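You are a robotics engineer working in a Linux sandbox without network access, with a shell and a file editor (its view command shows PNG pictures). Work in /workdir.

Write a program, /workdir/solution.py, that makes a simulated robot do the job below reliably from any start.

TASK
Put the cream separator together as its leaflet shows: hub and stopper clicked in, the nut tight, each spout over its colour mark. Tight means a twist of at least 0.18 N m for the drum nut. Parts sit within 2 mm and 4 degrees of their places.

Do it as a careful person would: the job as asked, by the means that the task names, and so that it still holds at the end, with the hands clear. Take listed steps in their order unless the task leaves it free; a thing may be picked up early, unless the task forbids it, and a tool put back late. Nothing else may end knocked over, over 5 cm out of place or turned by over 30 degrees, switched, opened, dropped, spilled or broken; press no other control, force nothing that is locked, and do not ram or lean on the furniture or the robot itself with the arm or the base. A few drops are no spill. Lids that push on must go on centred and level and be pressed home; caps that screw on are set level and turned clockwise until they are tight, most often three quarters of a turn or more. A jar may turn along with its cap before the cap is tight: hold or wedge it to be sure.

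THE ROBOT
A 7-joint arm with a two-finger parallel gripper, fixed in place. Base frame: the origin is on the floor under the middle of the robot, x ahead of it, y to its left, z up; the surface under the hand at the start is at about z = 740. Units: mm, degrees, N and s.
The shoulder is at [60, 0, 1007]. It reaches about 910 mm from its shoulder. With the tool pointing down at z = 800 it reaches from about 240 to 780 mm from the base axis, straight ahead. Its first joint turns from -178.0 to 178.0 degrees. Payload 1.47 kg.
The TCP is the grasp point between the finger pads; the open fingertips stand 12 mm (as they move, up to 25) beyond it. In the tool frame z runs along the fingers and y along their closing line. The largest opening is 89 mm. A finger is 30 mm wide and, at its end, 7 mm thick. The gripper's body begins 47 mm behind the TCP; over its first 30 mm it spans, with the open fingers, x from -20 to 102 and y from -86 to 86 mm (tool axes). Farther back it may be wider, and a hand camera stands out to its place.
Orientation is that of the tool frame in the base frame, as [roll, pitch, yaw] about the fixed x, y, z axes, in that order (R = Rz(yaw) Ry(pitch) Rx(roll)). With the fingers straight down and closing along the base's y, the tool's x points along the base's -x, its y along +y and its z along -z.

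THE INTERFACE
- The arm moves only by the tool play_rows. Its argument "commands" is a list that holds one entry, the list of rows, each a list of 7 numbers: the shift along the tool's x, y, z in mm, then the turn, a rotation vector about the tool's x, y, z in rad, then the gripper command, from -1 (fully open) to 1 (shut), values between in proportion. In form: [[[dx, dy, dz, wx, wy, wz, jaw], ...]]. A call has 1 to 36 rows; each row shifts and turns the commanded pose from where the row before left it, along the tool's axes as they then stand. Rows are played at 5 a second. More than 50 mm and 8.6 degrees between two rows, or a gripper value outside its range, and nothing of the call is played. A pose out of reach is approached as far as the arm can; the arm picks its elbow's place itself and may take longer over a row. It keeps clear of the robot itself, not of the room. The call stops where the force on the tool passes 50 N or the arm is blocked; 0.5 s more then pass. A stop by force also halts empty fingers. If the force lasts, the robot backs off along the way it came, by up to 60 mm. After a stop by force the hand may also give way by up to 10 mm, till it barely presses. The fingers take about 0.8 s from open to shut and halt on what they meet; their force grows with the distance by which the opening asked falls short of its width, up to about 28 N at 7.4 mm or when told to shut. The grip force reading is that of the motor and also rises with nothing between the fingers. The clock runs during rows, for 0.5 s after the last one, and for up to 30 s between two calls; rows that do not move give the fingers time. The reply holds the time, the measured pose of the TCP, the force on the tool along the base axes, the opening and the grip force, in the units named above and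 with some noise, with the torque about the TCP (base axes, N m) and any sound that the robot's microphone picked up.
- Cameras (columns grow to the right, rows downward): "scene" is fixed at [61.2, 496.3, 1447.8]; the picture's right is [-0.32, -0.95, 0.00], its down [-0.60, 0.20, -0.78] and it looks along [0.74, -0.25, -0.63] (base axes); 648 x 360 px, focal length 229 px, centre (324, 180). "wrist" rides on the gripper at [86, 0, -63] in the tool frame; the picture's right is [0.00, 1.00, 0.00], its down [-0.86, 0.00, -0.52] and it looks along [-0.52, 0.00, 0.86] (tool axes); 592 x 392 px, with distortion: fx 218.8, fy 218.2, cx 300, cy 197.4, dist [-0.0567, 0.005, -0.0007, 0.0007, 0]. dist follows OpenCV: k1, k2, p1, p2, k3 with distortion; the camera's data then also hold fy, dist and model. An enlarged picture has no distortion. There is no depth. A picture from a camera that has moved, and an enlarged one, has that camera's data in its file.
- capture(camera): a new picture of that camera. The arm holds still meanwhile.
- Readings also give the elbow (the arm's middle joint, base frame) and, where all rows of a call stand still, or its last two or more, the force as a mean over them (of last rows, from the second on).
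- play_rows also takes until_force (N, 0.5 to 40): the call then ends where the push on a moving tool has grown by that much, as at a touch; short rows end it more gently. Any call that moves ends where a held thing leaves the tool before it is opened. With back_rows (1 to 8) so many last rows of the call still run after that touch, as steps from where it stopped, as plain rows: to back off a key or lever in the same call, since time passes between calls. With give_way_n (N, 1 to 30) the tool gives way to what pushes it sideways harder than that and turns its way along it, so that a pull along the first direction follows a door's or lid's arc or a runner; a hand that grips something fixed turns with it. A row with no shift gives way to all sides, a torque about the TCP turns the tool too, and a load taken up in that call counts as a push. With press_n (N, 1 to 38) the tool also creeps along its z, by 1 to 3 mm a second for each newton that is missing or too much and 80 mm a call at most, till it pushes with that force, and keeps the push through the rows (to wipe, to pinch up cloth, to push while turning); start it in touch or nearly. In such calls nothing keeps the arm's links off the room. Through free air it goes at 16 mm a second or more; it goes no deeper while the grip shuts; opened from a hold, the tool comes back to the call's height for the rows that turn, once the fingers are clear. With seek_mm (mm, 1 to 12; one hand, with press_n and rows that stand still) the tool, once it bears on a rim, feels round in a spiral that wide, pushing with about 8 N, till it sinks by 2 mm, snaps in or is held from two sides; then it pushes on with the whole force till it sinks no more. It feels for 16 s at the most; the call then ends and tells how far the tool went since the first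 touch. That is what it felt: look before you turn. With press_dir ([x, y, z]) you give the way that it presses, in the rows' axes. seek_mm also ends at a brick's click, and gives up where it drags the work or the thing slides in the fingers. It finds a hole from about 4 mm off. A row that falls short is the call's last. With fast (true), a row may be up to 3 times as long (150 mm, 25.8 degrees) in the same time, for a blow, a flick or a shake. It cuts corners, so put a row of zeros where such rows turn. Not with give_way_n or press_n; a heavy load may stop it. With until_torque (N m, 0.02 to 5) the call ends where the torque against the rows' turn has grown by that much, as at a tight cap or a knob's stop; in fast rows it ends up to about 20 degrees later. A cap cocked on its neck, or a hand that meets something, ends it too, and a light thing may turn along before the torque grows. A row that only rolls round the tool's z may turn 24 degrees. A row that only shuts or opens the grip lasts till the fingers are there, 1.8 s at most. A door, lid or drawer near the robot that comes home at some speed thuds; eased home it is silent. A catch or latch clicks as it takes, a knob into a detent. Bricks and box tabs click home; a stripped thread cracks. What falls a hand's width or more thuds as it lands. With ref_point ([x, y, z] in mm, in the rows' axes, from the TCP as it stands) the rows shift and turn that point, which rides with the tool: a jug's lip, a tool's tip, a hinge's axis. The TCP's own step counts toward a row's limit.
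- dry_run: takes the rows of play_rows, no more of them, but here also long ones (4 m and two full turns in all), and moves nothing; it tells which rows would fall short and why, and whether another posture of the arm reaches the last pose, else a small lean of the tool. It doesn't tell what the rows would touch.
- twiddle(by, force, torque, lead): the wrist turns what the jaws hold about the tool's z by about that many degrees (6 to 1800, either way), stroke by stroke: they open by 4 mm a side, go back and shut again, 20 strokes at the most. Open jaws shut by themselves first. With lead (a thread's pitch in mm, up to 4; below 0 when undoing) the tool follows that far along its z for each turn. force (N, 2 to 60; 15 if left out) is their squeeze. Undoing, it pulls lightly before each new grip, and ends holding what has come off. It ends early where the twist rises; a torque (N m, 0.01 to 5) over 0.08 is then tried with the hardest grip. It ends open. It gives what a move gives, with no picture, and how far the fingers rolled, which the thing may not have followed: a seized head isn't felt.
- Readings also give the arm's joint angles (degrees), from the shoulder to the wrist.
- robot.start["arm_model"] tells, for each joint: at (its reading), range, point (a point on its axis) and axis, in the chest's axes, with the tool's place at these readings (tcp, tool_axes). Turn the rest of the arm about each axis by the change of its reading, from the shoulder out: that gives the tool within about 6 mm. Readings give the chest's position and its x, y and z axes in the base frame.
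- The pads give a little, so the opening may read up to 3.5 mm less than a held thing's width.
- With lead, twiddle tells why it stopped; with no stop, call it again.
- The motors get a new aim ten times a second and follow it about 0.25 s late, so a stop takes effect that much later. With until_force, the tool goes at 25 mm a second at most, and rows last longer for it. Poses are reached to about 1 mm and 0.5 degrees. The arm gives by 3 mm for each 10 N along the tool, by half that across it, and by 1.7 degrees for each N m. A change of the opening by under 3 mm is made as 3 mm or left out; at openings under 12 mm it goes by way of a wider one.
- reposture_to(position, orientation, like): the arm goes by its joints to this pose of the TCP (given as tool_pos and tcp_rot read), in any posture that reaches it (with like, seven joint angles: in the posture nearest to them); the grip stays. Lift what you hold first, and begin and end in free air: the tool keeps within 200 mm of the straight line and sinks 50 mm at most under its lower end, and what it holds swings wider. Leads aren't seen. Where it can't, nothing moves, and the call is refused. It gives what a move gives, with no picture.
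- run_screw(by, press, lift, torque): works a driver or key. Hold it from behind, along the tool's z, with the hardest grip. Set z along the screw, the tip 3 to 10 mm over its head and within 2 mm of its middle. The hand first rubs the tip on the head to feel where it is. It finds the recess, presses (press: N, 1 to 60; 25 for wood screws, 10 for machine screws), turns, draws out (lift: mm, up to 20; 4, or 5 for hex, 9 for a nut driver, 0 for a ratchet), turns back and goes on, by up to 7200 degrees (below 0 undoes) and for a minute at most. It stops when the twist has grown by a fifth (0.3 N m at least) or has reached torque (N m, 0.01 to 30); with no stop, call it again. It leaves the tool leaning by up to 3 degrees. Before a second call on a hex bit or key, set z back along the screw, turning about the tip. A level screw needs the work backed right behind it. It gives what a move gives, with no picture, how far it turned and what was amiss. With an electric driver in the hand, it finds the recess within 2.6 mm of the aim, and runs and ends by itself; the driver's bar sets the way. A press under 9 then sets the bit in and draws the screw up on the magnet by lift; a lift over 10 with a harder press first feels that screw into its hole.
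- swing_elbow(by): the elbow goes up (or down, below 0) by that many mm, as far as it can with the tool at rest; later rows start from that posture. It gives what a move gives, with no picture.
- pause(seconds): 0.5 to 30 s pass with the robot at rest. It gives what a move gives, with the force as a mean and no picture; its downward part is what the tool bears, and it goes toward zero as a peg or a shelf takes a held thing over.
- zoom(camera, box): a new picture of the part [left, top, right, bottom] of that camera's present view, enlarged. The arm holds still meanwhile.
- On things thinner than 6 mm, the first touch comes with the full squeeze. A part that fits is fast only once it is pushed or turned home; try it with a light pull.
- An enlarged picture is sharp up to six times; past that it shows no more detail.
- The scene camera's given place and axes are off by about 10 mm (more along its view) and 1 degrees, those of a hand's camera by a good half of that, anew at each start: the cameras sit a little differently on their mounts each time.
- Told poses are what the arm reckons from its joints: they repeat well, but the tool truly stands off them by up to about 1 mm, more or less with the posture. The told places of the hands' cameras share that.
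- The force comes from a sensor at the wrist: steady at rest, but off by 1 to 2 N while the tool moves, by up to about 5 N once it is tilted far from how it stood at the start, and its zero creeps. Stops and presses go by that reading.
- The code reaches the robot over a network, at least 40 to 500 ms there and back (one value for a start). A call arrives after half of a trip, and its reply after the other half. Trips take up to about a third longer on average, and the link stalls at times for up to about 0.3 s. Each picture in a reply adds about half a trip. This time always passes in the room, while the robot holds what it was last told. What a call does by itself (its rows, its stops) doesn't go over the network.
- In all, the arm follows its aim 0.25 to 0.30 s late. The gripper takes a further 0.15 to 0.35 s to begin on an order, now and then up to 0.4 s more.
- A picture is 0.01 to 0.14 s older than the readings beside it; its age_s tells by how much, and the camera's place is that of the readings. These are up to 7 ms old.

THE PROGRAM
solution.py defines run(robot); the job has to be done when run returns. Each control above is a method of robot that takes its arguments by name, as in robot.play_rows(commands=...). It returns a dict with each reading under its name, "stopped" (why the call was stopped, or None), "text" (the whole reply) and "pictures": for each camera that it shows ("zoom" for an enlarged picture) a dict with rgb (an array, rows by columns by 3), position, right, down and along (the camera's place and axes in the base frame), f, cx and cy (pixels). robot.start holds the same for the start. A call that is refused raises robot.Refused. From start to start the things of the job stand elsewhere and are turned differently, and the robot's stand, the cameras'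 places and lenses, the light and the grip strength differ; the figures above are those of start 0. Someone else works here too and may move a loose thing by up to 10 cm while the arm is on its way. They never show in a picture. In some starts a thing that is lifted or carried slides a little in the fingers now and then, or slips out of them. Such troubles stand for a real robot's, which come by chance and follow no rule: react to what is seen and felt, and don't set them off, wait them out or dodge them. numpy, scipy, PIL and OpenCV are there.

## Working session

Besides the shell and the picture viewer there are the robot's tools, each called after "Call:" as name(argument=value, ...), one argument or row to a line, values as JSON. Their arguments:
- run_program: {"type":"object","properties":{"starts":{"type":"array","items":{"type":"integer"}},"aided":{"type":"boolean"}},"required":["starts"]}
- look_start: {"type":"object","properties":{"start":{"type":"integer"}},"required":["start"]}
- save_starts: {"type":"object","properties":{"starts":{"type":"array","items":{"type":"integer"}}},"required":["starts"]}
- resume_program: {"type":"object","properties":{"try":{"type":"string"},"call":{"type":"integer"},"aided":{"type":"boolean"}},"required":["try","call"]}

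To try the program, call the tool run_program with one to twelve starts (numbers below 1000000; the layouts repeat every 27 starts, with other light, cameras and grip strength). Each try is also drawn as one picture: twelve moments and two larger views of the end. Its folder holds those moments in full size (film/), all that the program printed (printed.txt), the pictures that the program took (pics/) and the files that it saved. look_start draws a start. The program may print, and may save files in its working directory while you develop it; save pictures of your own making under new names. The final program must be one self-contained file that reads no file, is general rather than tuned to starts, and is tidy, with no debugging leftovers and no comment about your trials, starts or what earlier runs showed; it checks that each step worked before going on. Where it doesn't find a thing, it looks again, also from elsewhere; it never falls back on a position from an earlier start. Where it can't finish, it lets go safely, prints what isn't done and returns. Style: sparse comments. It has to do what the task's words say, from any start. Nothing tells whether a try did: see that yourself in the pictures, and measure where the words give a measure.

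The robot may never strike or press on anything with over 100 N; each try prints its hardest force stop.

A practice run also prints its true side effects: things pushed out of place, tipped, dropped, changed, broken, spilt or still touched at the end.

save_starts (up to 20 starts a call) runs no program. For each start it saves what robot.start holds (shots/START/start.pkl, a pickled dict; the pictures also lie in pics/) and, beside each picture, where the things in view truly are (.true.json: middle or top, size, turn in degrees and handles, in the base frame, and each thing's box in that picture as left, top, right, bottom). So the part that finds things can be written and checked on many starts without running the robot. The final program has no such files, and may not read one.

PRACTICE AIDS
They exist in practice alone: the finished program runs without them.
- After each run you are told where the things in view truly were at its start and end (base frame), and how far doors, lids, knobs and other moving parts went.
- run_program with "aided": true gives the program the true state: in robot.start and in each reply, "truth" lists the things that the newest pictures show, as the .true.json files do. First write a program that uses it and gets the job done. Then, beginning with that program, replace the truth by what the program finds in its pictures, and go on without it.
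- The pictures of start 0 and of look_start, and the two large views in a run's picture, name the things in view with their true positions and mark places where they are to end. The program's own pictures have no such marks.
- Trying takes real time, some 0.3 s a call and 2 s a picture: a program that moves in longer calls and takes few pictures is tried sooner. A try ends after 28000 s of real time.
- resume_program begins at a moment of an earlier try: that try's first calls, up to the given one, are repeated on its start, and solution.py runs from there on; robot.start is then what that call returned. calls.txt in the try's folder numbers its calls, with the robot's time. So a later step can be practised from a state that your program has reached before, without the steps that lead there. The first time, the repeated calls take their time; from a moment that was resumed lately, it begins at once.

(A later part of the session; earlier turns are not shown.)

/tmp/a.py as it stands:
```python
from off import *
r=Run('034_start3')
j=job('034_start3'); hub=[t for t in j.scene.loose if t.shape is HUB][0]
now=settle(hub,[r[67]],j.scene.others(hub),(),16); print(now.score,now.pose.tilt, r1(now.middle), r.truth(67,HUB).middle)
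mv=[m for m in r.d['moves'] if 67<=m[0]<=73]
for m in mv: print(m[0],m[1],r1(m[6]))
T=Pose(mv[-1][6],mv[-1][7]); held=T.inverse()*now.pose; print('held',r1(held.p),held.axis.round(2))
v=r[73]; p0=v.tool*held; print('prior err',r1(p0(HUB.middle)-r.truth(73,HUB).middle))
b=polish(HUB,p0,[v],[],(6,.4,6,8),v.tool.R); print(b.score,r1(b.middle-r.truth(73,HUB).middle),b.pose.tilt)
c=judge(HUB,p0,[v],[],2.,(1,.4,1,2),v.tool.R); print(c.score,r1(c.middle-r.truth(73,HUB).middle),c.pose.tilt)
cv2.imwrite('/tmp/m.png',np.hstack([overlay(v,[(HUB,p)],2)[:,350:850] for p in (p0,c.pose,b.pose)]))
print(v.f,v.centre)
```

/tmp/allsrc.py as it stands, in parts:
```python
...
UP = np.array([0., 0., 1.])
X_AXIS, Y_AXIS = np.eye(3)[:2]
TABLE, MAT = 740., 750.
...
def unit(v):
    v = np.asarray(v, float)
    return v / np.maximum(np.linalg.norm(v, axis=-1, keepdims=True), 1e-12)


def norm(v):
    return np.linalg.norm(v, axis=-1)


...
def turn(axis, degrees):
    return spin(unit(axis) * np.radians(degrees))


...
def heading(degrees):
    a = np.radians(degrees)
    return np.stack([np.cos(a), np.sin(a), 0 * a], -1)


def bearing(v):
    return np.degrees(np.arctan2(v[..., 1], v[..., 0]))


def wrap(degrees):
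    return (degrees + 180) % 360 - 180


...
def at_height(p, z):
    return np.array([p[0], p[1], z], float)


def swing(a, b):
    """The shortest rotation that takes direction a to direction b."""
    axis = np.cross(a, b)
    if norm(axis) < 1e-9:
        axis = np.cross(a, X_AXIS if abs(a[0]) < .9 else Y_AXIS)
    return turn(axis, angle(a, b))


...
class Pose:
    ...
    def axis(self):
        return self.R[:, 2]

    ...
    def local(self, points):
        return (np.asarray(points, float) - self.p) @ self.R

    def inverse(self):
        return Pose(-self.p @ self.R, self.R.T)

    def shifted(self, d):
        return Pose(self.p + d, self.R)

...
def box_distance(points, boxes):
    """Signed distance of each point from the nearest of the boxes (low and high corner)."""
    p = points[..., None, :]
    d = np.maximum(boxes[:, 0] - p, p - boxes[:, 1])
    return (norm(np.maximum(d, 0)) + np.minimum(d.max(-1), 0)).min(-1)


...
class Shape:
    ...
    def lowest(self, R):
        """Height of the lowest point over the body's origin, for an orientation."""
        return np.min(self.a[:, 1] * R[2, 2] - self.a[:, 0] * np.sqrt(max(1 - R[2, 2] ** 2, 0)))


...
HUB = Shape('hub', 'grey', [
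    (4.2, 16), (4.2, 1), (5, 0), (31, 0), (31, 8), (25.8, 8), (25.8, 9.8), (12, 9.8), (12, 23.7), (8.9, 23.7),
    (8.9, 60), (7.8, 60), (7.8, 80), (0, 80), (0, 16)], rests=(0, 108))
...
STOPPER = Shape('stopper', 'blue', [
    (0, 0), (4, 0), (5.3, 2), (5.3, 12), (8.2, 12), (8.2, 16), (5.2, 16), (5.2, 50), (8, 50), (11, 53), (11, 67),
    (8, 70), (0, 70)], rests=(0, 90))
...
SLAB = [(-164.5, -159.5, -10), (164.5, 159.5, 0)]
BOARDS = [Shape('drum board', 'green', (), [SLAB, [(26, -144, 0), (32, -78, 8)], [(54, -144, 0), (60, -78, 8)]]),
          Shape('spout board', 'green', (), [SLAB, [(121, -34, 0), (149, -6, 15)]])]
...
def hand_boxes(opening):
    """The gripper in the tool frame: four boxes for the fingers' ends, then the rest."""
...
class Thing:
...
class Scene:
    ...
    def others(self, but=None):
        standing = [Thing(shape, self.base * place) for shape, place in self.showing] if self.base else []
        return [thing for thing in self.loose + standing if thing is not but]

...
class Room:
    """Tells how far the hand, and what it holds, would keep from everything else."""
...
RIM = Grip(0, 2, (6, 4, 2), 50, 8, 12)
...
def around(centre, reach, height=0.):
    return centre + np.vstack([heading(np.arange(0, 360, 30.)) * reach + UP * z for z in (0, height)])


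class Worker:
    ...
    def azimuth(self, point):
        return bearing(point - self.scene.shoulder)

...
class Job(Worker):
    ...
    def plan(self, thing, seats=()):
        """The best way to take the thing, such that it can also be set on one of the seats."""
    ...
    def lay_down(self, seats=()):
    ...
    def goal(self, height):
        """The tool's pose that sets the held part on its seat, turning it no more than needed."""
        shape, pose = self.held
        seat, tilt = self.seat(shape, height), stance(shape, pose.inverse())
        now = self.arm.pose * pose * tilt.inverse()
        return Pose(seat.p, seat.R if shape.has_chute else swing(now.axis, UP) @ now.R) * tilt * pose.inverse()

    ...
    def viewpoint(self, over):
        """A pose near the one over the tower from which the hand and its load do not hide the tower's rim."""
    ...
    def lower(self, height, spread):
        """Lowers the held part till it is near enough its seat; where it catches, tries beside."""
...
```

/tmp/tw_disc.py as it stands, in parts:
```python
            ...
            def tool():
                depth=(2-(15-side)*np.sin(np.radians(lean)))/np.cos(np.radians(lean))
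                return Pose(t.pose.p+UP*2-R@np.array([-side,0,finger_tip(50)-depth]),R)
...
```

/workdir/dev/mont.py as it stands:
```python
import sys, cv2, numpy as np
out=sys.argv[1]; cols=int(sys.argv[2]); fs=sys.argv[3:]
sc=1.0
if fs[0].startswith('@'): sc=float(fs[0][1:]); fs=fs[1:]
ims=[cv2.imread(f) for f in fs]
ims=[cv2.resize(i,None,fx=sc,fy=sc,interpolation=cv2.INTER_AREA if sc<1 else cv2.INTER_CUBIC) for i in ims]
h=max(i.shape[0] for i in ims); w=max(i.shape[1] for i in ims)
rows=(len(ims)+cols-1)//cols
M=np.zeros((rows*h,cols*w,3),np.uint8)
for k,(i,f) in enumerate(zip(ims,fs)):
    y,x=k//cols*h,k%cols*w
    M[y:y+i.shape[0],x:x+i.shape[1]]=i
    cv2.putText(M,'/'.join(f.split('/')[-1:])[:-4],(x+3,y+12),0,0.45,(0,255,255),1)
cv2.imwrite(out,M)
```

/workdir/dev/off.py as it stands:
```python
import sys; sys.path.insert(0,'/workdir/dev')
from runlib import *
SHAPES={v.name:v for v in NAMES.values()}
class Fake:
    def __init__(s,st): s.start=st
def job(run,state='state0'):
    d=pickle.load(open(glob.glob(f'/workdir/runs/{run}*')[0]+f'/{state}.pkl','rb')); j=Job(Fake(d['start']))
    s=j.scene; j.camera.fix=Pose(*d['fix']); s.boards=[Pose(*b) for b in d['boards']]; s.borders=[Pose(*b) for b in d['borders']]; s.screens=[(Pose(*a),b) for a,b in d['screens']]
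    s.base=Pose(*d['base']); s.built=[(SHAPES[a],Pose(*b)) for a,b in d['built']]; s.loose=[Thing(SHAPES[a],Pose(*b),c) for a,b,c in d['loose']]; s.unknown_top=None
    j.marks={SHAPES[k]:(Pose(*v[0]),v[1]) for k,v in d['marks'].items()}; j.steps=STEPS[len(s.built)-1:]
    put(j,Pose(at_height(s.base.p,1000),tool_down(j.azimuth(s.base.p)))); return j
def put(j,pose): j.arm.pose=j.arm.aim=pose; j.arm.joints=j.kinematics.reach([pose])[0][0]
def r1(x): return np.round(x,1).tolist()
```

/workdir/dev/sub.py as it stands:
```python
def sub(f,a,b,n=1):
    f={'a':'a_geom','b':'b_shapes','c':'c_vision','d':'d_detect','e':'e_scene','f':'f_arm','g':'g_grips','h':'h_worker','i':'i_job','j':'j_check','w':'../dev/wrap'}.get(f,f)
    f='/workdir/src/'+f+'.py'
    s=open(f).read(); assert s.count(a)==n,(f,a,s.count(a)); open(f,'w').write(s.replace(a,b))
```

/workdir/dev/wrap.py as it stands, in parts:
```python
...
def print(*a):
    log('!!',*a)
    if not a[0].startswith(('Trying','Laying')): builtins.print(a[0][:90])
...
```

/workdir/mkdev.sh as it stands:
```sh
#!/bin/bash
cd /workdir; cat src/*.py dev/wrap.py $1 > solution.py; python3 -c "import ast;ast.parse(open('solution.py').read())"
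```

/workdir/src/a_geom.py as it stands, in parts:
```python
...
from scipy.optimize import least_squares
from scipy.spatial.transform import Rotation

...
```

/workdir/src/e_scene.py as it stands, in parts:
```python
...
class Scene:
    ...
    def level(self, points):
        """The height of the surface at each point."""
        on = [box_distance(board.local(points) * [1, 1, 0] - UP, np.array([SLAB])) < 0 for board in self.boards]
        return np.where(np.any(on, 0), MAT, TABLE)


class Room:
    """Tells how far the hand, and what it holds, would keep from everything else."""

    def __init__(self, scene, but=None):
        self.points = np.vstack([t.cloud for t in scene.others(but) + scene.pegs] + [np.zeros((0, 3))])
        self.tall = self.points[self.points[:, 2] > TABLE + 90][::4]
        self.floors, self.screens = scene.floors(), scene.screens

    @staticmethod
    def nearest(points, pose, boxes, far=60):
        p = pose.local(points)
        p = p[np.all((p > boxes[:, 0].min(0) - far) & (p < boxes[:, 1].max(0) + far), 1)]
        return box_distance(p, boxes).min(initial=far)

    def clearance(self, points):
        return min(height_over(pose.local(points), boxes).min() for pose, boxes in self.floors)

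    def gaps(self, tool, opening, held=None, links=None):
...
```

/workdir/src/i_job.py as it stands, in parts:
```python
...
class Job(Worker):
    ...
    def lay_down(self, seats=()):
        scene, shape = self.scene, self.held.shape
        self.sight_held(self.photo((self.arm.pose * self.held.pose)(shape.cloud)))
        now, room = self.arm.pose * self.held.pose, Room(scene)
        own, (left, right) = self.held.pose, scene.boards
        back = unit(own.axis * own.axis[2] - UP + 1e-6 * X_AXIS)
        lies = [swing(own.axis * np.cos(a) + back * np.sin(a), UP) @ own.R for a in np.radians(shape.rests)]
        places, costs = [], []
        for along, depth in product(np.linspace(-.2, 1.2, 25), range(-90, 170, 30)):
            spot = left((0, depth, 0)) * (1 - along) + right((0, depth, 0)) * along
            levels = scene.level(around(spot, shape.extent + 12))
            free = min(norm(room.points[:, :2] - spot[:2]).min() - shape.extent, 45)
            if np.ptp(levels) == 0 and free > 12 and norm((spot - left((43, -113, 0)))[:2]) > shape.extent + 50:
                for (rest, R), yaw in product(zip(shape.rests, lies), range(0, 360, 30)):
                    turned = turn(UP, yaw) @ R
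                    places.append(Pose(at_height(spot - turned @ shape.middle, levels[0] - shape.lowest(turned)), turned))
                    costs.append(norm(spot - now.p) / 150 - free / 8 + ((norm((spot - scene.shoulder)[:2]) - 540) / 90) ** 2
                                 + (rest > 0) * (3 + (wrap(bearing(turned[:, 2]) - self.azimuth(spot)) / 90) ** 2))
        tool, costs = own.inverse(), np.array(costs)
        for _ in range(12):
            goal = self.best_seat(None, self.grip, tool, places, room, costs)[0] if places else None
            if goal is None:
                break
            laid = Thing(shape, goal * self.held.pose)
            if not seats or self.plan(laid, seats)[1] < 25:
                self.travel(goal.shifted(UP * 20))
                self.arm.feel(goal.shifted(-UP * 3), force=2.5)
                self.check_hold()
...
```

View /tmp/m.png

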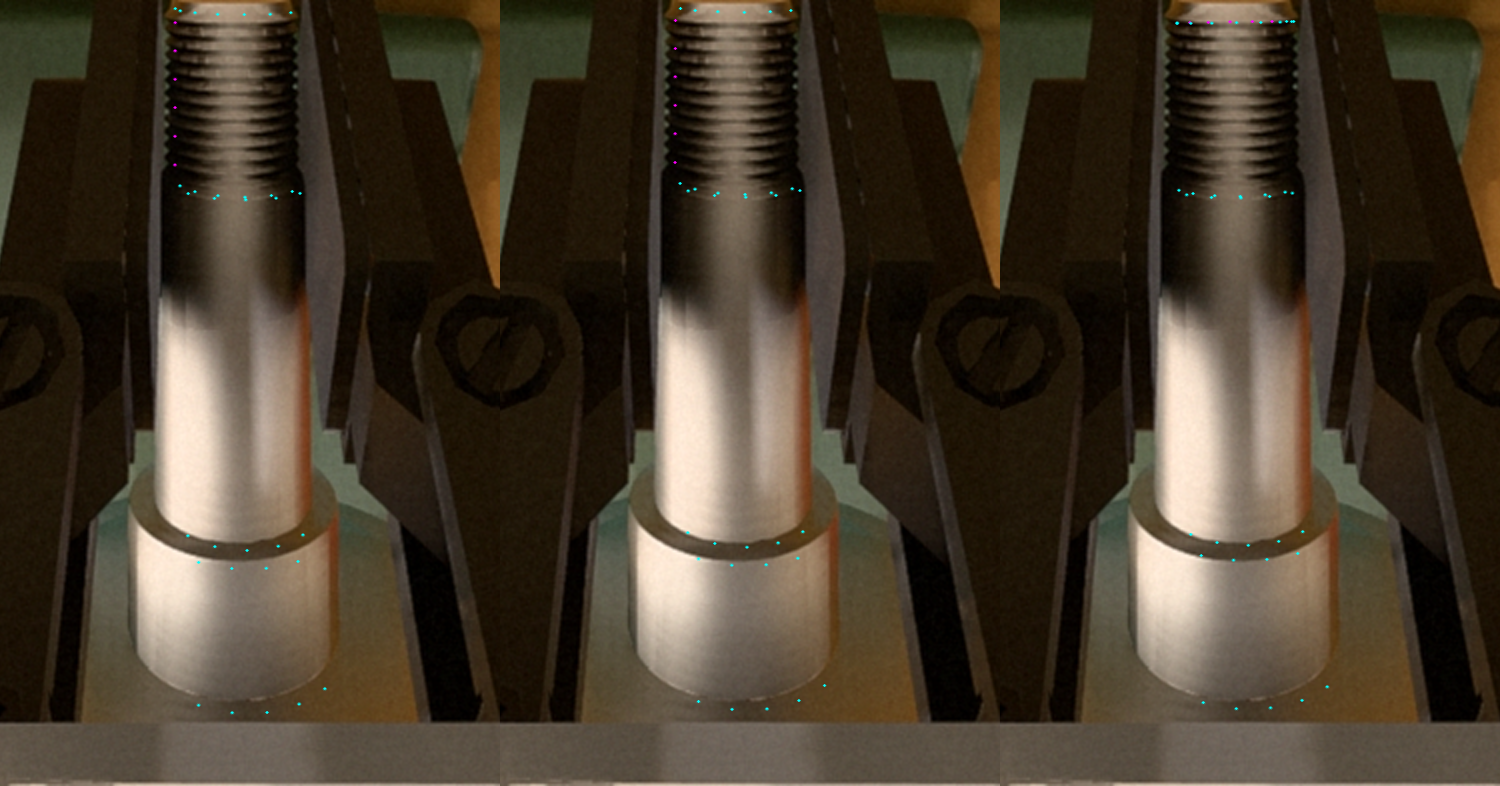

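```bash
cd /workdir; cat > /tmp/e.py <<'EOF'
from sub import sub
sub('c',"self.hand = hand_boxes(opening)[:13] + np.array([-1.2, 1.2])[:, None]","self.hand = hand_boxes(opening + 3.6)[:13] + np.array([-1.2, 1.2])[:, None]")
EOF
./py /tmp/e.py; ./py /tmp/a.py; dev/lg 034_start1 63 110
```

```text
0.74430835 115.73136636737583 [397.1, 574.7, 763.8] [396. 576. 764.]
68 feel [410.4, 590.8, 776.8]
69 move [410.4, 590.7, 777.1]
70 feel [412.0, 592.0, 769.6]
held [-55.5, 0.5, -22.6] [0.8 0.  0.6]
prior err [0.8, -2.2, 0.6]
0.6358538 [-0.5, -2.6, -1.1] 116.60842890794306
0.4704442 [0.8, -1.9, 0.2] 115.82660405938263
498.1 [270.9 -84.3]
[65] confirm hub moved 1.3 0.50 err [-0.6,0.2,-0.3] tilt 100.7/100
[69] gripped w 17.9 short 0.0
[72] held 0.63 shift [0.8,-0.0,-0.6] turn 0.7 err [-0.9,0.2,0.2] tilt 0.7/0
[72] tower False 0.00 [515.1,-33.3,739.8] err [-0.9,0.7,-0.2] tilt 0.0/0
[74] tower True 0.15 [514.2,-33.6,739.8] err [-1.8,0.4,-0.2] tilt 0.0/0
[76] held 0.62 shift [0.5,0.1,-0.4] turn 0.5 err [-0.6,-0.7,0.7] tilt 0.8/0
[76] tower False 0.00 [514.2,-33.6,739.8] err [-1.8,0.4,-0.2] tilt 0.0/0
[78] tower True 0.20 [514.0,-33.2,739.8] err [-2.0,0.8,-0.2] tilt 0.0/0
[80] held 0.62 shift [-0.4,0.1,0.3] turn 0.5 err [-0.2,-0.3,0.4] tilt 0.7/1
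[80] tower False 0.00 [514.0,-33.2,739.8] err [-2.0,0.8,-0.2] tilt 0.0/0
[82] tower True 0.18 [514.4,-33.0,739.8] err [-1.6,1.0,-0.2] tilt 0.0/0
[84] held 0.59 shift [-0.6,0.3,0.5] turn 0.4 err [-0.8,-0.0,0.2] tilt 0.3/1
[84] tower False 0.00 [514.4,-33.0,739.8] err [-1.6,1.0,-0.2] tilt 0.0/0
[86] tower True 0.17 [514.0,-33.6,739.8] err [-2.0,0.4,-0.2] tilt 0.0/0
[87] held 0.63 shift [0.2,-0.1,-0.2] turn 0.2 err [0.5,0.7,0.2] tilt 89.1/89
[87] !! Stopped: there is no room to lay down the hub. Not put on: hub,gasket,cone disc,cone disc,cone disc,cone disc,cone disc,long necked 
[88] held 0.64 shift [-0.3,-0.1,0.3] turn 0.4 err [0.2,0.8,-0.1] tilt 89.4/89
[88] !! Laying down: there is no room to lay down the hub.
[89] held 0.63 shift [0.1,-0.0,-0.1] turn 0.1 err [0.3,0.8,-0.0] tilt 89.4/89
[89] !! Laying down: there is no room to lay down the hub.
[90] held 0.64 shift [-0.1,-0.1,0.1] turn 0.1 err [0.3,0.8,-0.1] tilt 89.5/89
[90] !! Laying down: there is no room to lay down the hub.
[91] end,real 267 s
```

View /tmp/m.png

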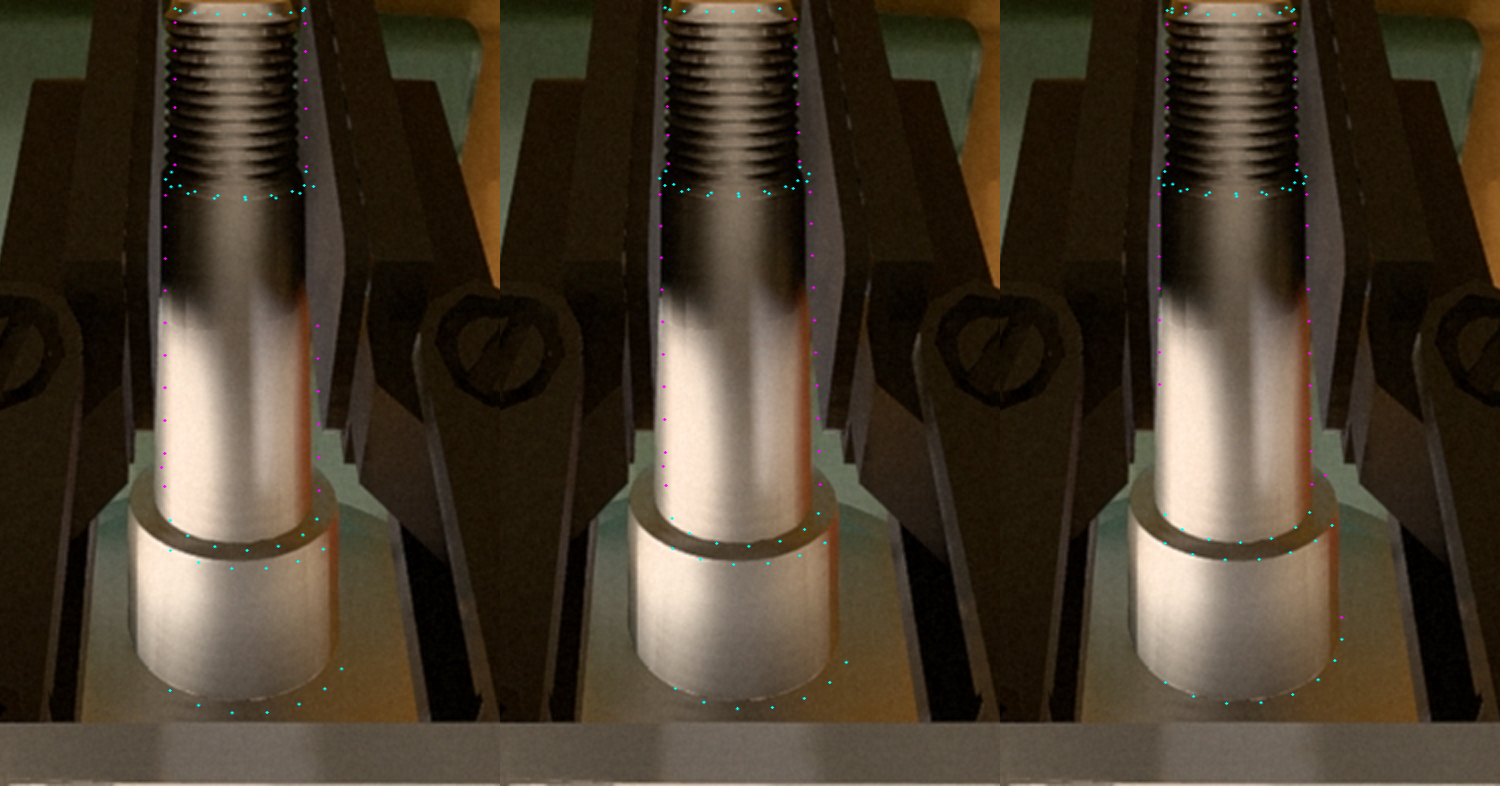

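```bash
cd /workdir; cat > /tmp/a.py <<'EOF'
from off import *
import time
j=job('034_start3'); hub=[t for t in j.scene.loose if t.shape is HUB][0]
seats=j.seats(HUB,84)
t=time.time(); print(j.plan(hub,seats),time.time()-t)
way,c=j.plan(hub); T=hub.pose*way.tool; put(j,T.shifted(UP*30)); j.scene.loose.remove(hub)
j.held=Thing(HUB,way.tool.inverse()); j.grip=way.grip; j.arm.opening=18
j.sight_held=lambda v:None; j.photo=lambda p:None
bs=j.best_seat
def spy(shape,grip,tool,places,room,costs=0.):
    r=bs(shape,grip,tool,places,room,costs)
    if shape is None:
        print(len(places),'places',r[1],r[0] and (r1(r[0].p),r1((r[0]*j.held.pose).axis)))
    return r
j.best_seat=spy
pl=j.plan
def spl(*a):
    r=pl(*a); print('  plan',r[1]); return r
j.plan=spl
j.travel=lambda g:1/0
t=time.time()
try: j.lay_down(seats)
except Exception as e: print(repr(e))
print(time.time()-t)
EOF
./py /tmp/a.py; python3 dev/mont.py /tmp/m.png 2 shots/3/pics/000_scene.png shots/1/pics/000_scene.png
```

```text
(None, inf) 1.250706672668457
Stuck('there is no room to lay down the hub')
0.06392264366149902
```

View /tmp/m.png

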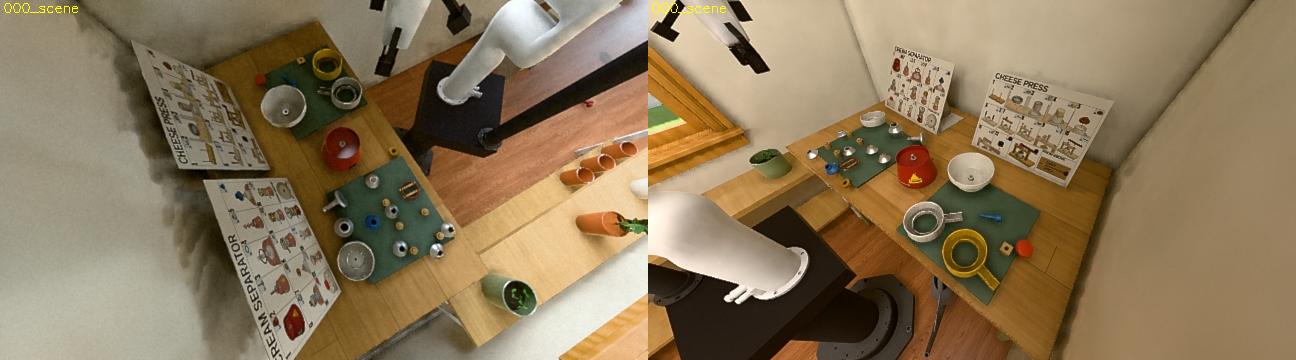

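```bash
cd /workdir; cat > /tmp/e.py <<'EOF'
from sub import sub
sub('a',"from scipy.spatial.transform","from scipy.spatial import cKDTree\nfrom scipy.spatial.transform")
sub('e','''        """The height of the surface at each point."""
        on = [box_distance(board.local(points) * [1, 1, 0] - UP, np.array([SLAB])) < 0 for board in self.boards]
        return np.where(np.any(on, 0), MAT, TABLE)
''','''        """The height of the surface at each point."""
        level = np.full(points.shape[:-1], TABLE)
        for pose, board in zip(self.boards, BOARDS):
            p = pose.local(points)[..., :2]
            for low, high in board.bars:
                level[np.all((p > low[:2]) & (p < high[:2]), -1)] = MAT + high[2]
        return level

    def free_places(self, shape, R):
        """Flat places where the shape has room in that orientation, each with how much."""
        left, right = self.boards
        spots = np.array([left((0, depth, 0)) * (1 - along) + right((0, depth, 0)) * along
                          for along, depth in product(np.linspace(-.2, 1.2, 41), range(-120, 181, 20))])
        foot = np.unique(np.round((shape.cloud - shape.middle) @ R.T * [1, 1, 0] / 8), axis=0) * 8
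        under = spots[:, None] + foot + 5 * unit(foot)
        levels = self.level(under)
        flat = (np.ptp(levels, axis=1) == 0) & (left.local(under)[..., 1].min(1) > -150)
        taken = cKDTree(np.vstack([thing.cloud for thing in self.others() + self.pegs])[:, :2])
        free = np.minimum(taken.query(under[flat, :, :2], distance_upper_bound=45)[0].min(1), 45)
        return [(Pose(at_height(spot - R @ shape.middle, level - shape.lowest(R)), R), gap)
                for spot, level, gap in zip(spots[flat], levels[flat, 0], free) if gap > 6]
''')
sub('i','''        now, room = self.arm.pose * self.held.pose, Room(scene)
        own, (left, right) = self.held.pose, scene.boards
        back = unit(own.axis * own.axis[2] - UP + 1e-6 * X_AXIS)
        lies = [swing(own.axis * np.cos(a) + back * np.sin(a), UP) @ own.R for a in np.radians(shape.rests)]
        places, costs = [], []
        for along, depth in product(np.linspace(-.2, 1.2, 25), range(-90, 170, 30)):
            spot = left((0, depth, 0)) * (1 - along) + right((0, depth, 0)) * along
            levels = scene.level(around(spot, shape.extent + 12))
            free = min(norm(room.points[:, :2] - spot[:2]).min() - shape.extent, 45)
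            if np.ptp(levels) == 0 and free > 12 and norm((spot - left((43, -113, 0)))[:2]) > shape.extent + 50:
                for (rest, R), yaw in product(zip(shape.rests, lies), range(0, 360, 30)):
                    turned = turn(UP, yaw) @ R
                    places.append(Pose(at_height(spot - turned @ shape.middle, levels[0] - shape.lowest(turned)), turned))
                    costs.append(norm(spot - now.p) / 150 - free / 8 + ((norm((spot - scene.shoulder)[:2]) - 540) / 90) ** 2
                                 + (rest > 0) * (3 + (wrap(bearing(turned[:, 2]) - self.azimuth(spot)) / 90) ** 2))
        tool, costs = own.inverse(), np.array(costs)
''','''        own, room = self.held.pose, Room(scene)
        back = unit(own.axis * own.axis[2] - UP + 1e-6 * X_AXIS)
        places, costs = [], []
        for rest, yaw in product(np.radians(shape.rests), range(0, 360, 30)):
            R = turn(UP, yaw) @ swing(own.axis * np.cos(rest) + back * np.sin(rest), UP) @ own.R
            for place, free in scene.free_places(shape, R):
                places.append(place)
                costs.append(norm(place.p - self.arm.pose.p) / 150 + 8 * (1 - free / 45) ** 2
                             + ((norm((place.p - scene.shoulder)[:2]) - 520) / 90) ** 2
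                             + (rest > 0) * (3 + (wrap(bearing(-place.axis) - self.azimuth(place.p)) / 90) ** 2))
        order = np.argsort(costs)[:1500]
        tool, places, costs = own.inverse(), [places[i] for i in order], np.array(costs)[order]
''')
EOF
./py /tmp/e.py; ./py /tmp/a.py
```

```text
(None, inf) 1.1965830326080322
1045 places 6.733567812749648 ([300.7, 523.9, 779.7], [-1.0, -0.0, -0.3])
  plan 2.9609052956476245
ZeroDivisionError('division by zero')
4.698512077331543
```

```bash
cd /workdir; cat > /tmp/e.py <<'EOF'
from sub import sub
sub('i',"for spread in (1.1, 1.1, 2.2):","for spread in (1.1, 2, 3):")
sub('i',"if self.lower(height, spread):","if self.lower(height, spread * (1.8 if shape in (HUB, STOPPER) else 1)):")
sub('i',"""        for beside in (np.zeros(3), *(spread * heading(np.array([0., 180, 90, 270]) + self.azimuth(goal.p)))):
""","""        bearings = (90, 270, 0, 180) if spread < 2 else (90, 270, 30, 210, 150, 330)
        for beside in (np.zeros(3), *(spread * heading(bearing(goal.R[:, 1]) + np.array(bearings)))):
""")
EOF
./py /tmp/e.py; ./mkdev.sh
```

```text
(no output)
```

Call:
run_program(
  starts=[20,1,3,5],
  aided=true,
)

```text
start 20: the program ran to its end; ended at 1423 s after 595 calls; force stops 0; side effects: none; picture: runs/038_start20/film.png
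truly, at the start (base frame, mm): separator housing middle [435.0, -27.0, 790.0], turned -88.0 degrees; rubber gasket middle [330.0, 200.0, 760.0], turned -91.0 degrees; cone disc middle [432.0, 370.0, 767.0], turned -90.0 degrees; cone disc middle [370.0, 290.0, 759.0], turned 76.0 degrees; cone disc middle [431.0, 198.0, 767.0], turned -90.0 degrees; cone disc middle [430.0, 112.0, 767.0], turned -90.0 degrees; cone disc middle [357.0, 150.0, 759.0], turned 134.0 degrees; long necked disc middle [264.0, 266.0, 758.0], turned -140.0 degrees; drum hood middle [541.0, 211.0, 777.0], turned -90.0 degrees; skim milk spout middle [351.0, -225.0, 771.0], turned 48.0 degrees; cream spout middle [324.0, -386.0, 771.0], turned -10.0 degrees; float chamber middle [601.0, 356.0, 765.0], turned 69.0 degrees; hollow float middle [473.0, -483.0, 754.0], turned 1.0 degrees; milk bowl middle [601.0, -207.0, 781.0], turned -90.0 degrees; drum hub middle [540.0, 116.0, 790.0], turned -90.0 degrees; drum nut middle [280.0, 64.0, 751.0], turned -168.0 degrees
truly, at the end (base frame, mm): separator housing middle [435.0, -27.0, 790.0], turned -88.0 degrees; skim milk spout middle [413.0, -9.0, 851.0], turned -133.0 degrees; cream spout middle [413.0, -49.0, 887.0], turned -44.0 degrees; float chamber middle [432.0, -29.0, 918.0], turned 147.0 degrees; milk bowl middle [432.0, -29.0, 961.0], turned -90.0 degrees; milk stopper middle [432.0, -29.0, 973.0], turned -92.0 degrees
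The cream separator is put together.

start 1: the program ran to its end; ended at 1396 s after 531 calls; force stops 0; side effects: none; picture: runs/038_start1/film.png
truly, at the start (base frame, mm): separator housing middle [516.0, -34.0, 790.0], turned -91.0 degrees; rubber gasket middle [390.0, 211.0, 760.0], turned -92.0 degrees; cone disc middle [488.0, 429.0, 756.0], turned 9.0 degrees; cone disc middle [432.0, 287.0, 759.0], turned 18.0 degrees; cone disc middle [490.0, 208.0, 767.0], turned -92.0 degrees; cone disc middle [487.0, 122.0, 767.0], turned -92.0 degrees; cone disc middle [333.0, 400.0, 755.0], turned -23.0 degrees; long necked disc middle [333.0, 246.0, 760.0], turned 51.0 degrees; drum hood middle [630.0, 218.0, 777.0], turned 22.0 degrees; skim milk spout middle [397.0, -234.0, 771.0], turned 48.0 degrees; cream spout middle [367.0, -394.0, 771.0], turned -10.0 degrees; float chamber middle [638.0, 397.0, 764.0], turned 108.0 degrees; hollow float middle [482.0, -490.0, 755.0], turned -85.0 degrees; milk bowl middle [602.0, -220.0, 783.0], turned -89.0 degrees; drum hub middle [649.0, 108.0, 765.0], turned 117.0 degrees; drum nut middle [327.0, 134.0, 752.0], turned 107.0 degrees
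truly, at the end (base frame, mm): separator housing middle [516.0, -34.0, 790.0], turned -91.0 degrees; skim milk spout middle [496.0, -13.0, 851.0], turned -136.0 degrees; cream spout middle [495.0, -52.0, 887.0], turned -45.0 degrees; float chamber middle [515.0, -32.0, 918.0], turned 48.0 degrees; milk bowl middle [515.0, -31.0, 961.0], turned -84.0 degrees; milk stopper middle [515.0, -31.0, 973.0], turned -94.0 degrees
The cream separator is put together.

start 3: the program ran to its end; ended at 1880 s after 670 calls; force stops 0; side effects: none; picture: runs/038_start3/film.png
truly, at the start (base frame, mm): separator housing middle [421.0, 381.0, 790.0], turned 50.0 degrees; rubber gasket middle [153.0, 451.0, 760.0], turned -46.0 degrees; cone disc middle [143.0, 652.0, 759.0], turned -82.0 degrees; cone disc middle [2.0, 546.0, 759.0], turned -64.0 degrees; cone disc middle [194.0, 540.0, 759.0], turned 116.0 degrees; cone disc middle [285.0, 458.0, 767.0], turned -46.0 degrees; cone disc middle [26.0, 627.0, 757.0], turned 42.0 degrees; long necked disc middle [250.0, 596.0, 762.0], turned 121.0 degrees; drum hood middle [341.0, 640.0, 777.0], turned -142.0 degrees; skim milk spout middle [493.0, 155.0, 771.0], turned 94.0 degrees; cream spout middle [589.0, 23.0, 771.0], turned 36.0 degrees; float chamber middle [277.0, 727.0, 765.0], turned -137.0 degrees; hollow float middle [822.0, 174.0, 756.0], turned -10.0 degrees; milk bowl middle [665.0, 291.0, 783.0], turned 49.0 degrees; drum hub middle [396.0, 576.0, 764.0], turned 73.0 degrees; drum nut middle [235.0, 323.0, 746.0], turned -16.0 degrees
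truly, at the end (base frame, mm): separator housing middle [421.0, 381.0, 790.0], turned 50.0 degrees; skim milk spout middle [423.0, 352.0, 851.0], turned 5.0 degrees; cream spout middle [449.0, 383.0, 887.0], turned 95.0 degrees; float chamber middle [423.0, 380.0, 918.0], turned -177.0 degrees; milk bowl middle [423.0, 379.0, 961.0], turned 69.0 degrees; milk stopper middle [423.0, 379.0, 973.0], turned -28.0 degrees
The cream separator is put together.

start 5: the program ran to its end; ended at 332 s after 125 calls; force stops 0; side effects: sep disc is still touched; picture: runs/038_start5/film.png
truly, at the start (base frame, mm): separator housing middle [295.0, 392.0, 790.0], turned -41.0 degrees; rubber gasket middle [73.0, 493.0, 760.0], turned -42.0 degrees; cone disc middle [10.0, 682.0, 767.0], turned -41.0 degrees; cone disc middle [32.0, 595.0, 759.0], turned -158.0 degrees; cone disc middle [125.0, 519.0, 763.0], turned 141.0 degrees; cone disc middle [203.0, 511.0, 767.0], turned -41.0 degrees; cone disc middle [235.0, 596.0, 759.0], turned -107.0 degrees; long necked disc middle [24.0, 461.0, 760.0], turned -167.0 degrees; drum hood middle [200.0, 728.0, 777.0], turned 59.0 degrees; skim milk spout middle [399.0, 190.0, 771.0], turned 90.0 degrees; cream spout middle [528.0, 1.0, 771.0], turned 30.0 degrees; float chamber middle [93.0, 807.0, 763.0], turned -12.0 degrees; hollow float middle [599.0, 193.0, 758.0], turned 167.0 degrees; milk bowl middle [581.0, 356.0, 781.0], turned 45.0 degrees; drum hub middle [314.0, 629.0, 765.0], turned -128.0 degrees; drum nut middle [107.0, 437.0, 756.0], turned -121.0 degrees
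truly, at the end (base frame, mm): separator housing middle [295.0, 392.0, 790.0], turned -41.0 degrees; rubber gasket middle [73.0, 493.0, 760.0], turned -42.0 degrees; cone disc middle [10.0, 682.0, 869.0], turned -41.0 degrees; cone disc middle [32.0, 595.0, 759.0], turned -158.0 degrees; cone disc middle [125.0, 519.0, 763.0], turned 141.0 degrees; cone disc middle [203.0, 511.0, 767.0], turned -41.0 degrees; cone disc middle [235.0, 596.0, 759.0], turned -107.0 degrees; long necked disc middle [24.0, 461.0, 760.0], turned -167.0 degrees; drum hood middle [200.0, 728.0, 777.0], turned 59.0 degrees; skim milk spout middle [399.0, 190.0, 771.0], turned 90.0 degrees; cream spout middle [528.0, 1.0, 771.0], turned 30.0 degrees; float chamber middle [93.0, 807.0, 763.0], turned -12.0 degrees; hollow float middle [599.0, 193.0, 758.0], turned 167.0 degrees; milk bowl middle [581.0, 356.0, 781.0], turned 45.0 degrees; drum hub middle [314.0, 629.0, 765.0], turned -127.0 degrees; drum nut middle [107.0, 437.0, 756.0], turned -121.0 degrees
Stopped: there is no room to lay down the cone disc. Not put on: hub, gasket, cone disc, c
```

```bash
cd /workdir; cp solution.py dev/sol_038.py; dev/sm 038; dev/lg 038_start5
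```

```text
## 038_start1 mounted 16
[85] tower False 0.00 [515.6,-33.2,739.5] err [-0.4,0.8,-0.4] tilt 0.0/0
[89] tower False 0.00 [515.3,-33.1,739.5] err [-0.7,0.9,-0.4] tilt 0.0/0
[93] tower False 0.00 [515.1,-33.5,739.5] err [-0.9,0.5,-0.4] tilt 0.0/0
[97] tower False 0.00 [515.3,-33.1,739.5] err [-0.7,0.9,-0.4] tilt 0.0/0
[106] . play_rows 106 stopped in row 8: the arm was blocked (forearm on something outside); [] [597.9,84.8,806.1] F [-1.5,1.4,0.4]
[106] laid [575.1,124.0,790.0]
[106] !! Trying again: the hub lay badly in the fingers.
[315] confirm FAILED 0.02 err [36.3,-75.3,0.0] tilt 16.9/0
[315] !! Trying again: the hood is not where it was.
[320] search ['hood'] [('hood',[594.2,295.5,777.0],'0.75','err [0.2,0.5,-0.0] tilt 0.0/0')]
[489] tower False 0.00 [515.6,-32.4,739.5] err [-0.4,1.6,-0.4] tilt 0.0/0
[491] tower False 0.00 [515.6,-32.4,739.5] err [-0.4,1.6,-0.4] tilt 0.0/0
[530] !! The cream separator is put together.
[531] end,real 2500 s
## 038_start20 mounted 16
[305] inspect False 0.80 [-1.7,0.3,0.0] err [-1.2,-0.1,-0.6] tilt 0.0/0 views 2
[305] !! Trying again: the hood does not sit right.
[459] inspect False 0.77 [-2.9,-1.9,-0.0] err [-0.8,0.2,-0.6] tilt 0.0/0 views 2
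[459] !! Trying again: the float does not sit right.
[481] inspect False 0.76 [-3.4,0.7,0.0] err [-0.7,0.5,-0.6] tilt 0.0/0 views 2
[481] !! Trying again: the float does not sit right.
[516] tower False 0.00 [431.9,-27.3,739.4] err [-3.1,-0.3,-0.5] tilt 0.0/0
[523] tower False 0.00 [432.0,-27.4,739.4] err [-3.0,-0.4,-0.5] tilt 0.0/0
[541] tower False 0.24 [431.8,-27.4,739.4] err [-3.2,-0.4,-0.5] tilt 0.0/0
[546] tower False 0.24 [431.7,-27.5,739.4] err [-3.3,-0.5,-0.5] tilt 0.0/0
[546] inspect False 0.77 [-1.3,-2.5,-2.0] no truth views 2
[546] !! Trying again: the stopper does not sit right.
[594] !! The cream separator is put together.
[595] end,real 2714 s
## 038_start3 mounted 16
[76] plan hub None
[91] laid [335.4,537.9,769.8]
[104] tower False 0.00 [421.5,379.3,739.1] err [0.5,-1.7,-0.8] tilt 0.0/0
[384] tower False 0.21 [421.8,379.6,739.1] err [0.8,-1.4,-0.8] tilt 0.0/0
[388] tower False 0.17 [422.4,378.8,739.1] err [1.4,-2.2,-0.8] tilt 0.0/0
[392] tower False 0.17 [422.4,378.7,739.1] err [1.4,-2.3,-0.8] tilt 0.0/0
[396] tower False 0.17 [422.5,378.6,739.1] err [1.5,-2.4,-0.8] tilt 0.0/0
[404] laid [514.7,182.7,771.0]
[404] !! Trying again: the skim milk spout lay badly in the fingers.
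[460] inspect False 0.67 [-1.6,-2.0,0.0] err [0.4,-1.0,-0.9] tilt 0.0/0 yaw 0.7 views 2
[460] !! Trying again: the cream spout does not sit right.
[529] lowered False [[-0.0,0.3,4.6],[-0.1,0.4,4.7],[0.2,-0.4,5.0],[1.2,-0.1,4.6],[-1.9,-0.1,4.0]] F [0.2,0.9,0.2] w 47.7
[553] lowered False [[1.0,-0.8,4.7],[-1.4,1.9,4.4],[1.5,-1.9,4.5],[0.9,2.1,4.6],[-0.9,-2.1,4.5],[-1.6,0.2,4.0],[2.0,0.3,4.5]] F [0
[577] lowered False [[0.3,-0.3,4.2],[-1.2,3.1,4.0],[1.3,-2.4,4.1],[1.6,2.8,4.4],[-1.6,-2.2,3.7],[-3.2,-0.9,3.1],[2.9,0.6,4.2]] F [
[585] laid [514.7,239.9,758.0]
[585] !! Trying again: the float did not go on.
[615] tower False 0.20 [423.6,380.5,739.1] err [2.6,-0.5,-0.8] tilt 0.0/0
[617] tower False 0.16 [423.6,380.5,739.1] err [2.6,-0.5,-0.8] tilt 0.0/0
[622] tower False 0.00 [423.6,380.5,739.1] err [2.6,-0.5,-0.8] tilt 0.0/0
[669] !! The cream separator is put together.
[670] end,real 3319 s
## 038_start5 mounted 0
[121] !! Stopped: there is no room to lay down the cone disc. Not put on: hub,gasket,cone disc,cone disc,cone disc,cone disc,cone 
[122] !! Laying down: there is no room to lay down the cone disc.
[123] !! Laying down: there is no room to lay down the cone disc.
[124] !! Laying down: there is no room to lay down the cone disc.
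[125] end,real 572 s
[39] camera [2.0,-1.3,3.1] [-0.3,-0.1,-0.1] base [295.8,390.8,739.5] err [0.8,-1.2,-0.4] tilt 0.0/0
[75] tower True 0.20 [296.1,390.7,739.5] err [1.1,-1.3,-0.4] tilt 0.0/0
[75] survey; boards [([114.4,603.4],-41.5),([508.9,179.5],-47.8)] screens [[19.3,255.7],[-14.7,294.9],[307.0,12.0]]
[75] cream spout [514.6,25.1,771.0] 0.82 err [0.4,0.3,-0.0] tilt 0.0/0 yaw -0.5
[75] skim milk spout [371.7,189.8,771.0] 0.81 err [0.2,-0.2,0.0] tilt 0.0/0 yaw -0.5
[75] float chamber [93.5,805.4,763.0] 0.76 err [0.5,-1.6,0.0] tilt 7.6/7
[75] float [599.9,193.0,758.0] 0.89 err [0.9,-0.0,0.0] tilt 0.0/0
[75] milk bowl [581.3,355.5,780.2] 0.58 err [0.3,-0.5,-0.8] tilt 11.6/10
[75] hood [201.2,727.6,776.2] 0.72 err [1.2,-0.4,-0.8] tilt 0.3/0
[75] stopper [609.8,119.1,759.3] 0.68 no truth
[75] cone disc [203.9,510.3,767.0] 0.74 err [0.9,-0.7,0.0] tilt 0.0/0
[75] long necked disc [25.1,459.7,760.4] 0.70 err [1.1,-1.3,0.4] tilt 21.3/22
[75] cone disc [10.8,680.7,767.0] 0.69 err [0.8,-1.3,-0.0] tilt 0.0/0
[75] gasket [73.9,492.5,760.0] 0.59 err [0.9,-0.5,-0.0] tilt 0.0/0
[75] nut [107.8,436.3,756.0] 0.63 err [0.8,-0.7,-0.0] tilt 0.0/0
[75] cone disc [236.1,595.1,759.0] 0.54 err [1.1,-0.9,0.0] tilt 0.0/0
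[75] cone disc [32.6,593.3,759.0] 0.53 err [0.6,-1.7,-0.0] tilt 0.0/0
[75] cone disc [125.7,517.6,767.0] 0.39 err [0.7,-1.4,4.0] tilt 0.0/10
[111] tower True 0.23 [295.7,391.0,739.5] err [0.7,-1.0,-0.4] tilt 0.0/0
[111] survey; boards [([114.3,603.5],-41.4),([509.1,179.6],-47.8)] screens [[19.7,255.7],[-14.9,294.8],[306.9,11.9]]
[111] cream spout [514.6,25.2,771.0] 0.80 err [0.4,0.4,0.0] tilt 0.0/0 yaw -0.5
[111] skim milk spout [371.9,189.6,771.0] 0.77 err [0.4,-0.4,0.0] tilt 0.0/0 yaw 0.0
[111] float chamber [93.7,805.6,763.0] 0.76 err [0.7,-1.4,-0.0] tilt 7.5/7
[111] float [600.0,193.2,758.0] 0.90 err [1.0,0.2,-0.0] tilt 0.0/0
[111] hood [201.4,727.6,776.2] 0.74 err [1.4,-0.4,-0.8] tilt 0.3/0
[111] milk bowl [581.4,355.4,780.3] 0.58 err [0.4,-0.6,-0.7] tilt 11.6/10
[111] stopper [609.8,119.1,759.4] 0.71 no truth
[111] long necked disc [25.1,459.8,761.2] 0.71 err [1.1,-1.2,1.2] tilt 21.5/22
[111] cone disc [203.9,510.3,767.0] 0.71 err [0.9,-0.7,0.0] tilt 0.0/0
[111] cone disc [10.7,680.8,767.0] 0.68 err [0.7,-1.2,-0.0] tilt 0.0/0
[111] gasket [73.9,492.5,760.0] 0.54 err [0.9,-0.5,0.0] tilt 0.0/0
[111] cone disc [32.3,593.6,758.3] 0.55 err [0.3,-1.4,-0.7] tilt 0.9/0
[111] cone disc [125.2,518.0,762.8] 0.55 err [0.2,-1.0,-0.2] tilt 10.2/10
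[111] cone disc [236.1,595.2,759.0] 0.52 err [1.1,-0.8,-0.0] tilt 0.0/0
[111] nut [108.0,436.3,756.6] 0.56 err [1.0,-0.7,0.6] tilt 1.1/0
[111] hub [8.4,685.5,780.0] 0.18 err [-305.6,56.5,15.0] tilt 0.0/100
[111] plan cone disc cost 3.8 w 50 lean 0 tool tilt 0 [10.7,680.8,778.6]
[115] confirm cone disc moved 0.7 0.86 err [0.9,-0.8,-0.4] tilt 0.5/0
[119] gripped w 49.6 short -2.7
[121] held 0.85 shift [-0.4,-0.3,-0.1] turn 0.2 err [0.9,-0.7,0.1] tilt 0.3/0
[121] !! Stopped: there is no room to lay down the cone disc. Not put on: hub,gasket,cone disc,cone disc,cone disc,cone disc,cone disc,long 
[122] held 0.85 shift [-0.0,-0.0,-0.0] turn 0.0 err [1.2,-0.6,0.0] tilt 0.4/0
[122] !! Laying down: there is no room to lay down the cone disc.
[123] held 0.86 shift [-0.0,0.0,0.0] turn 0.0 err [1.2,-0.6,0.0] tilt 0.4/0
[123] !! Laying down: there is no room to lay down the cone disc.
[124] held 0.85 shift [-0.0,0.0,0.0] turn 0.1 err [1.2,-0.6,0.0] tilt 0.4/0
[124] !! Laying down: there is no room to lay down the cone disc.
[125] end,real 572 s
```

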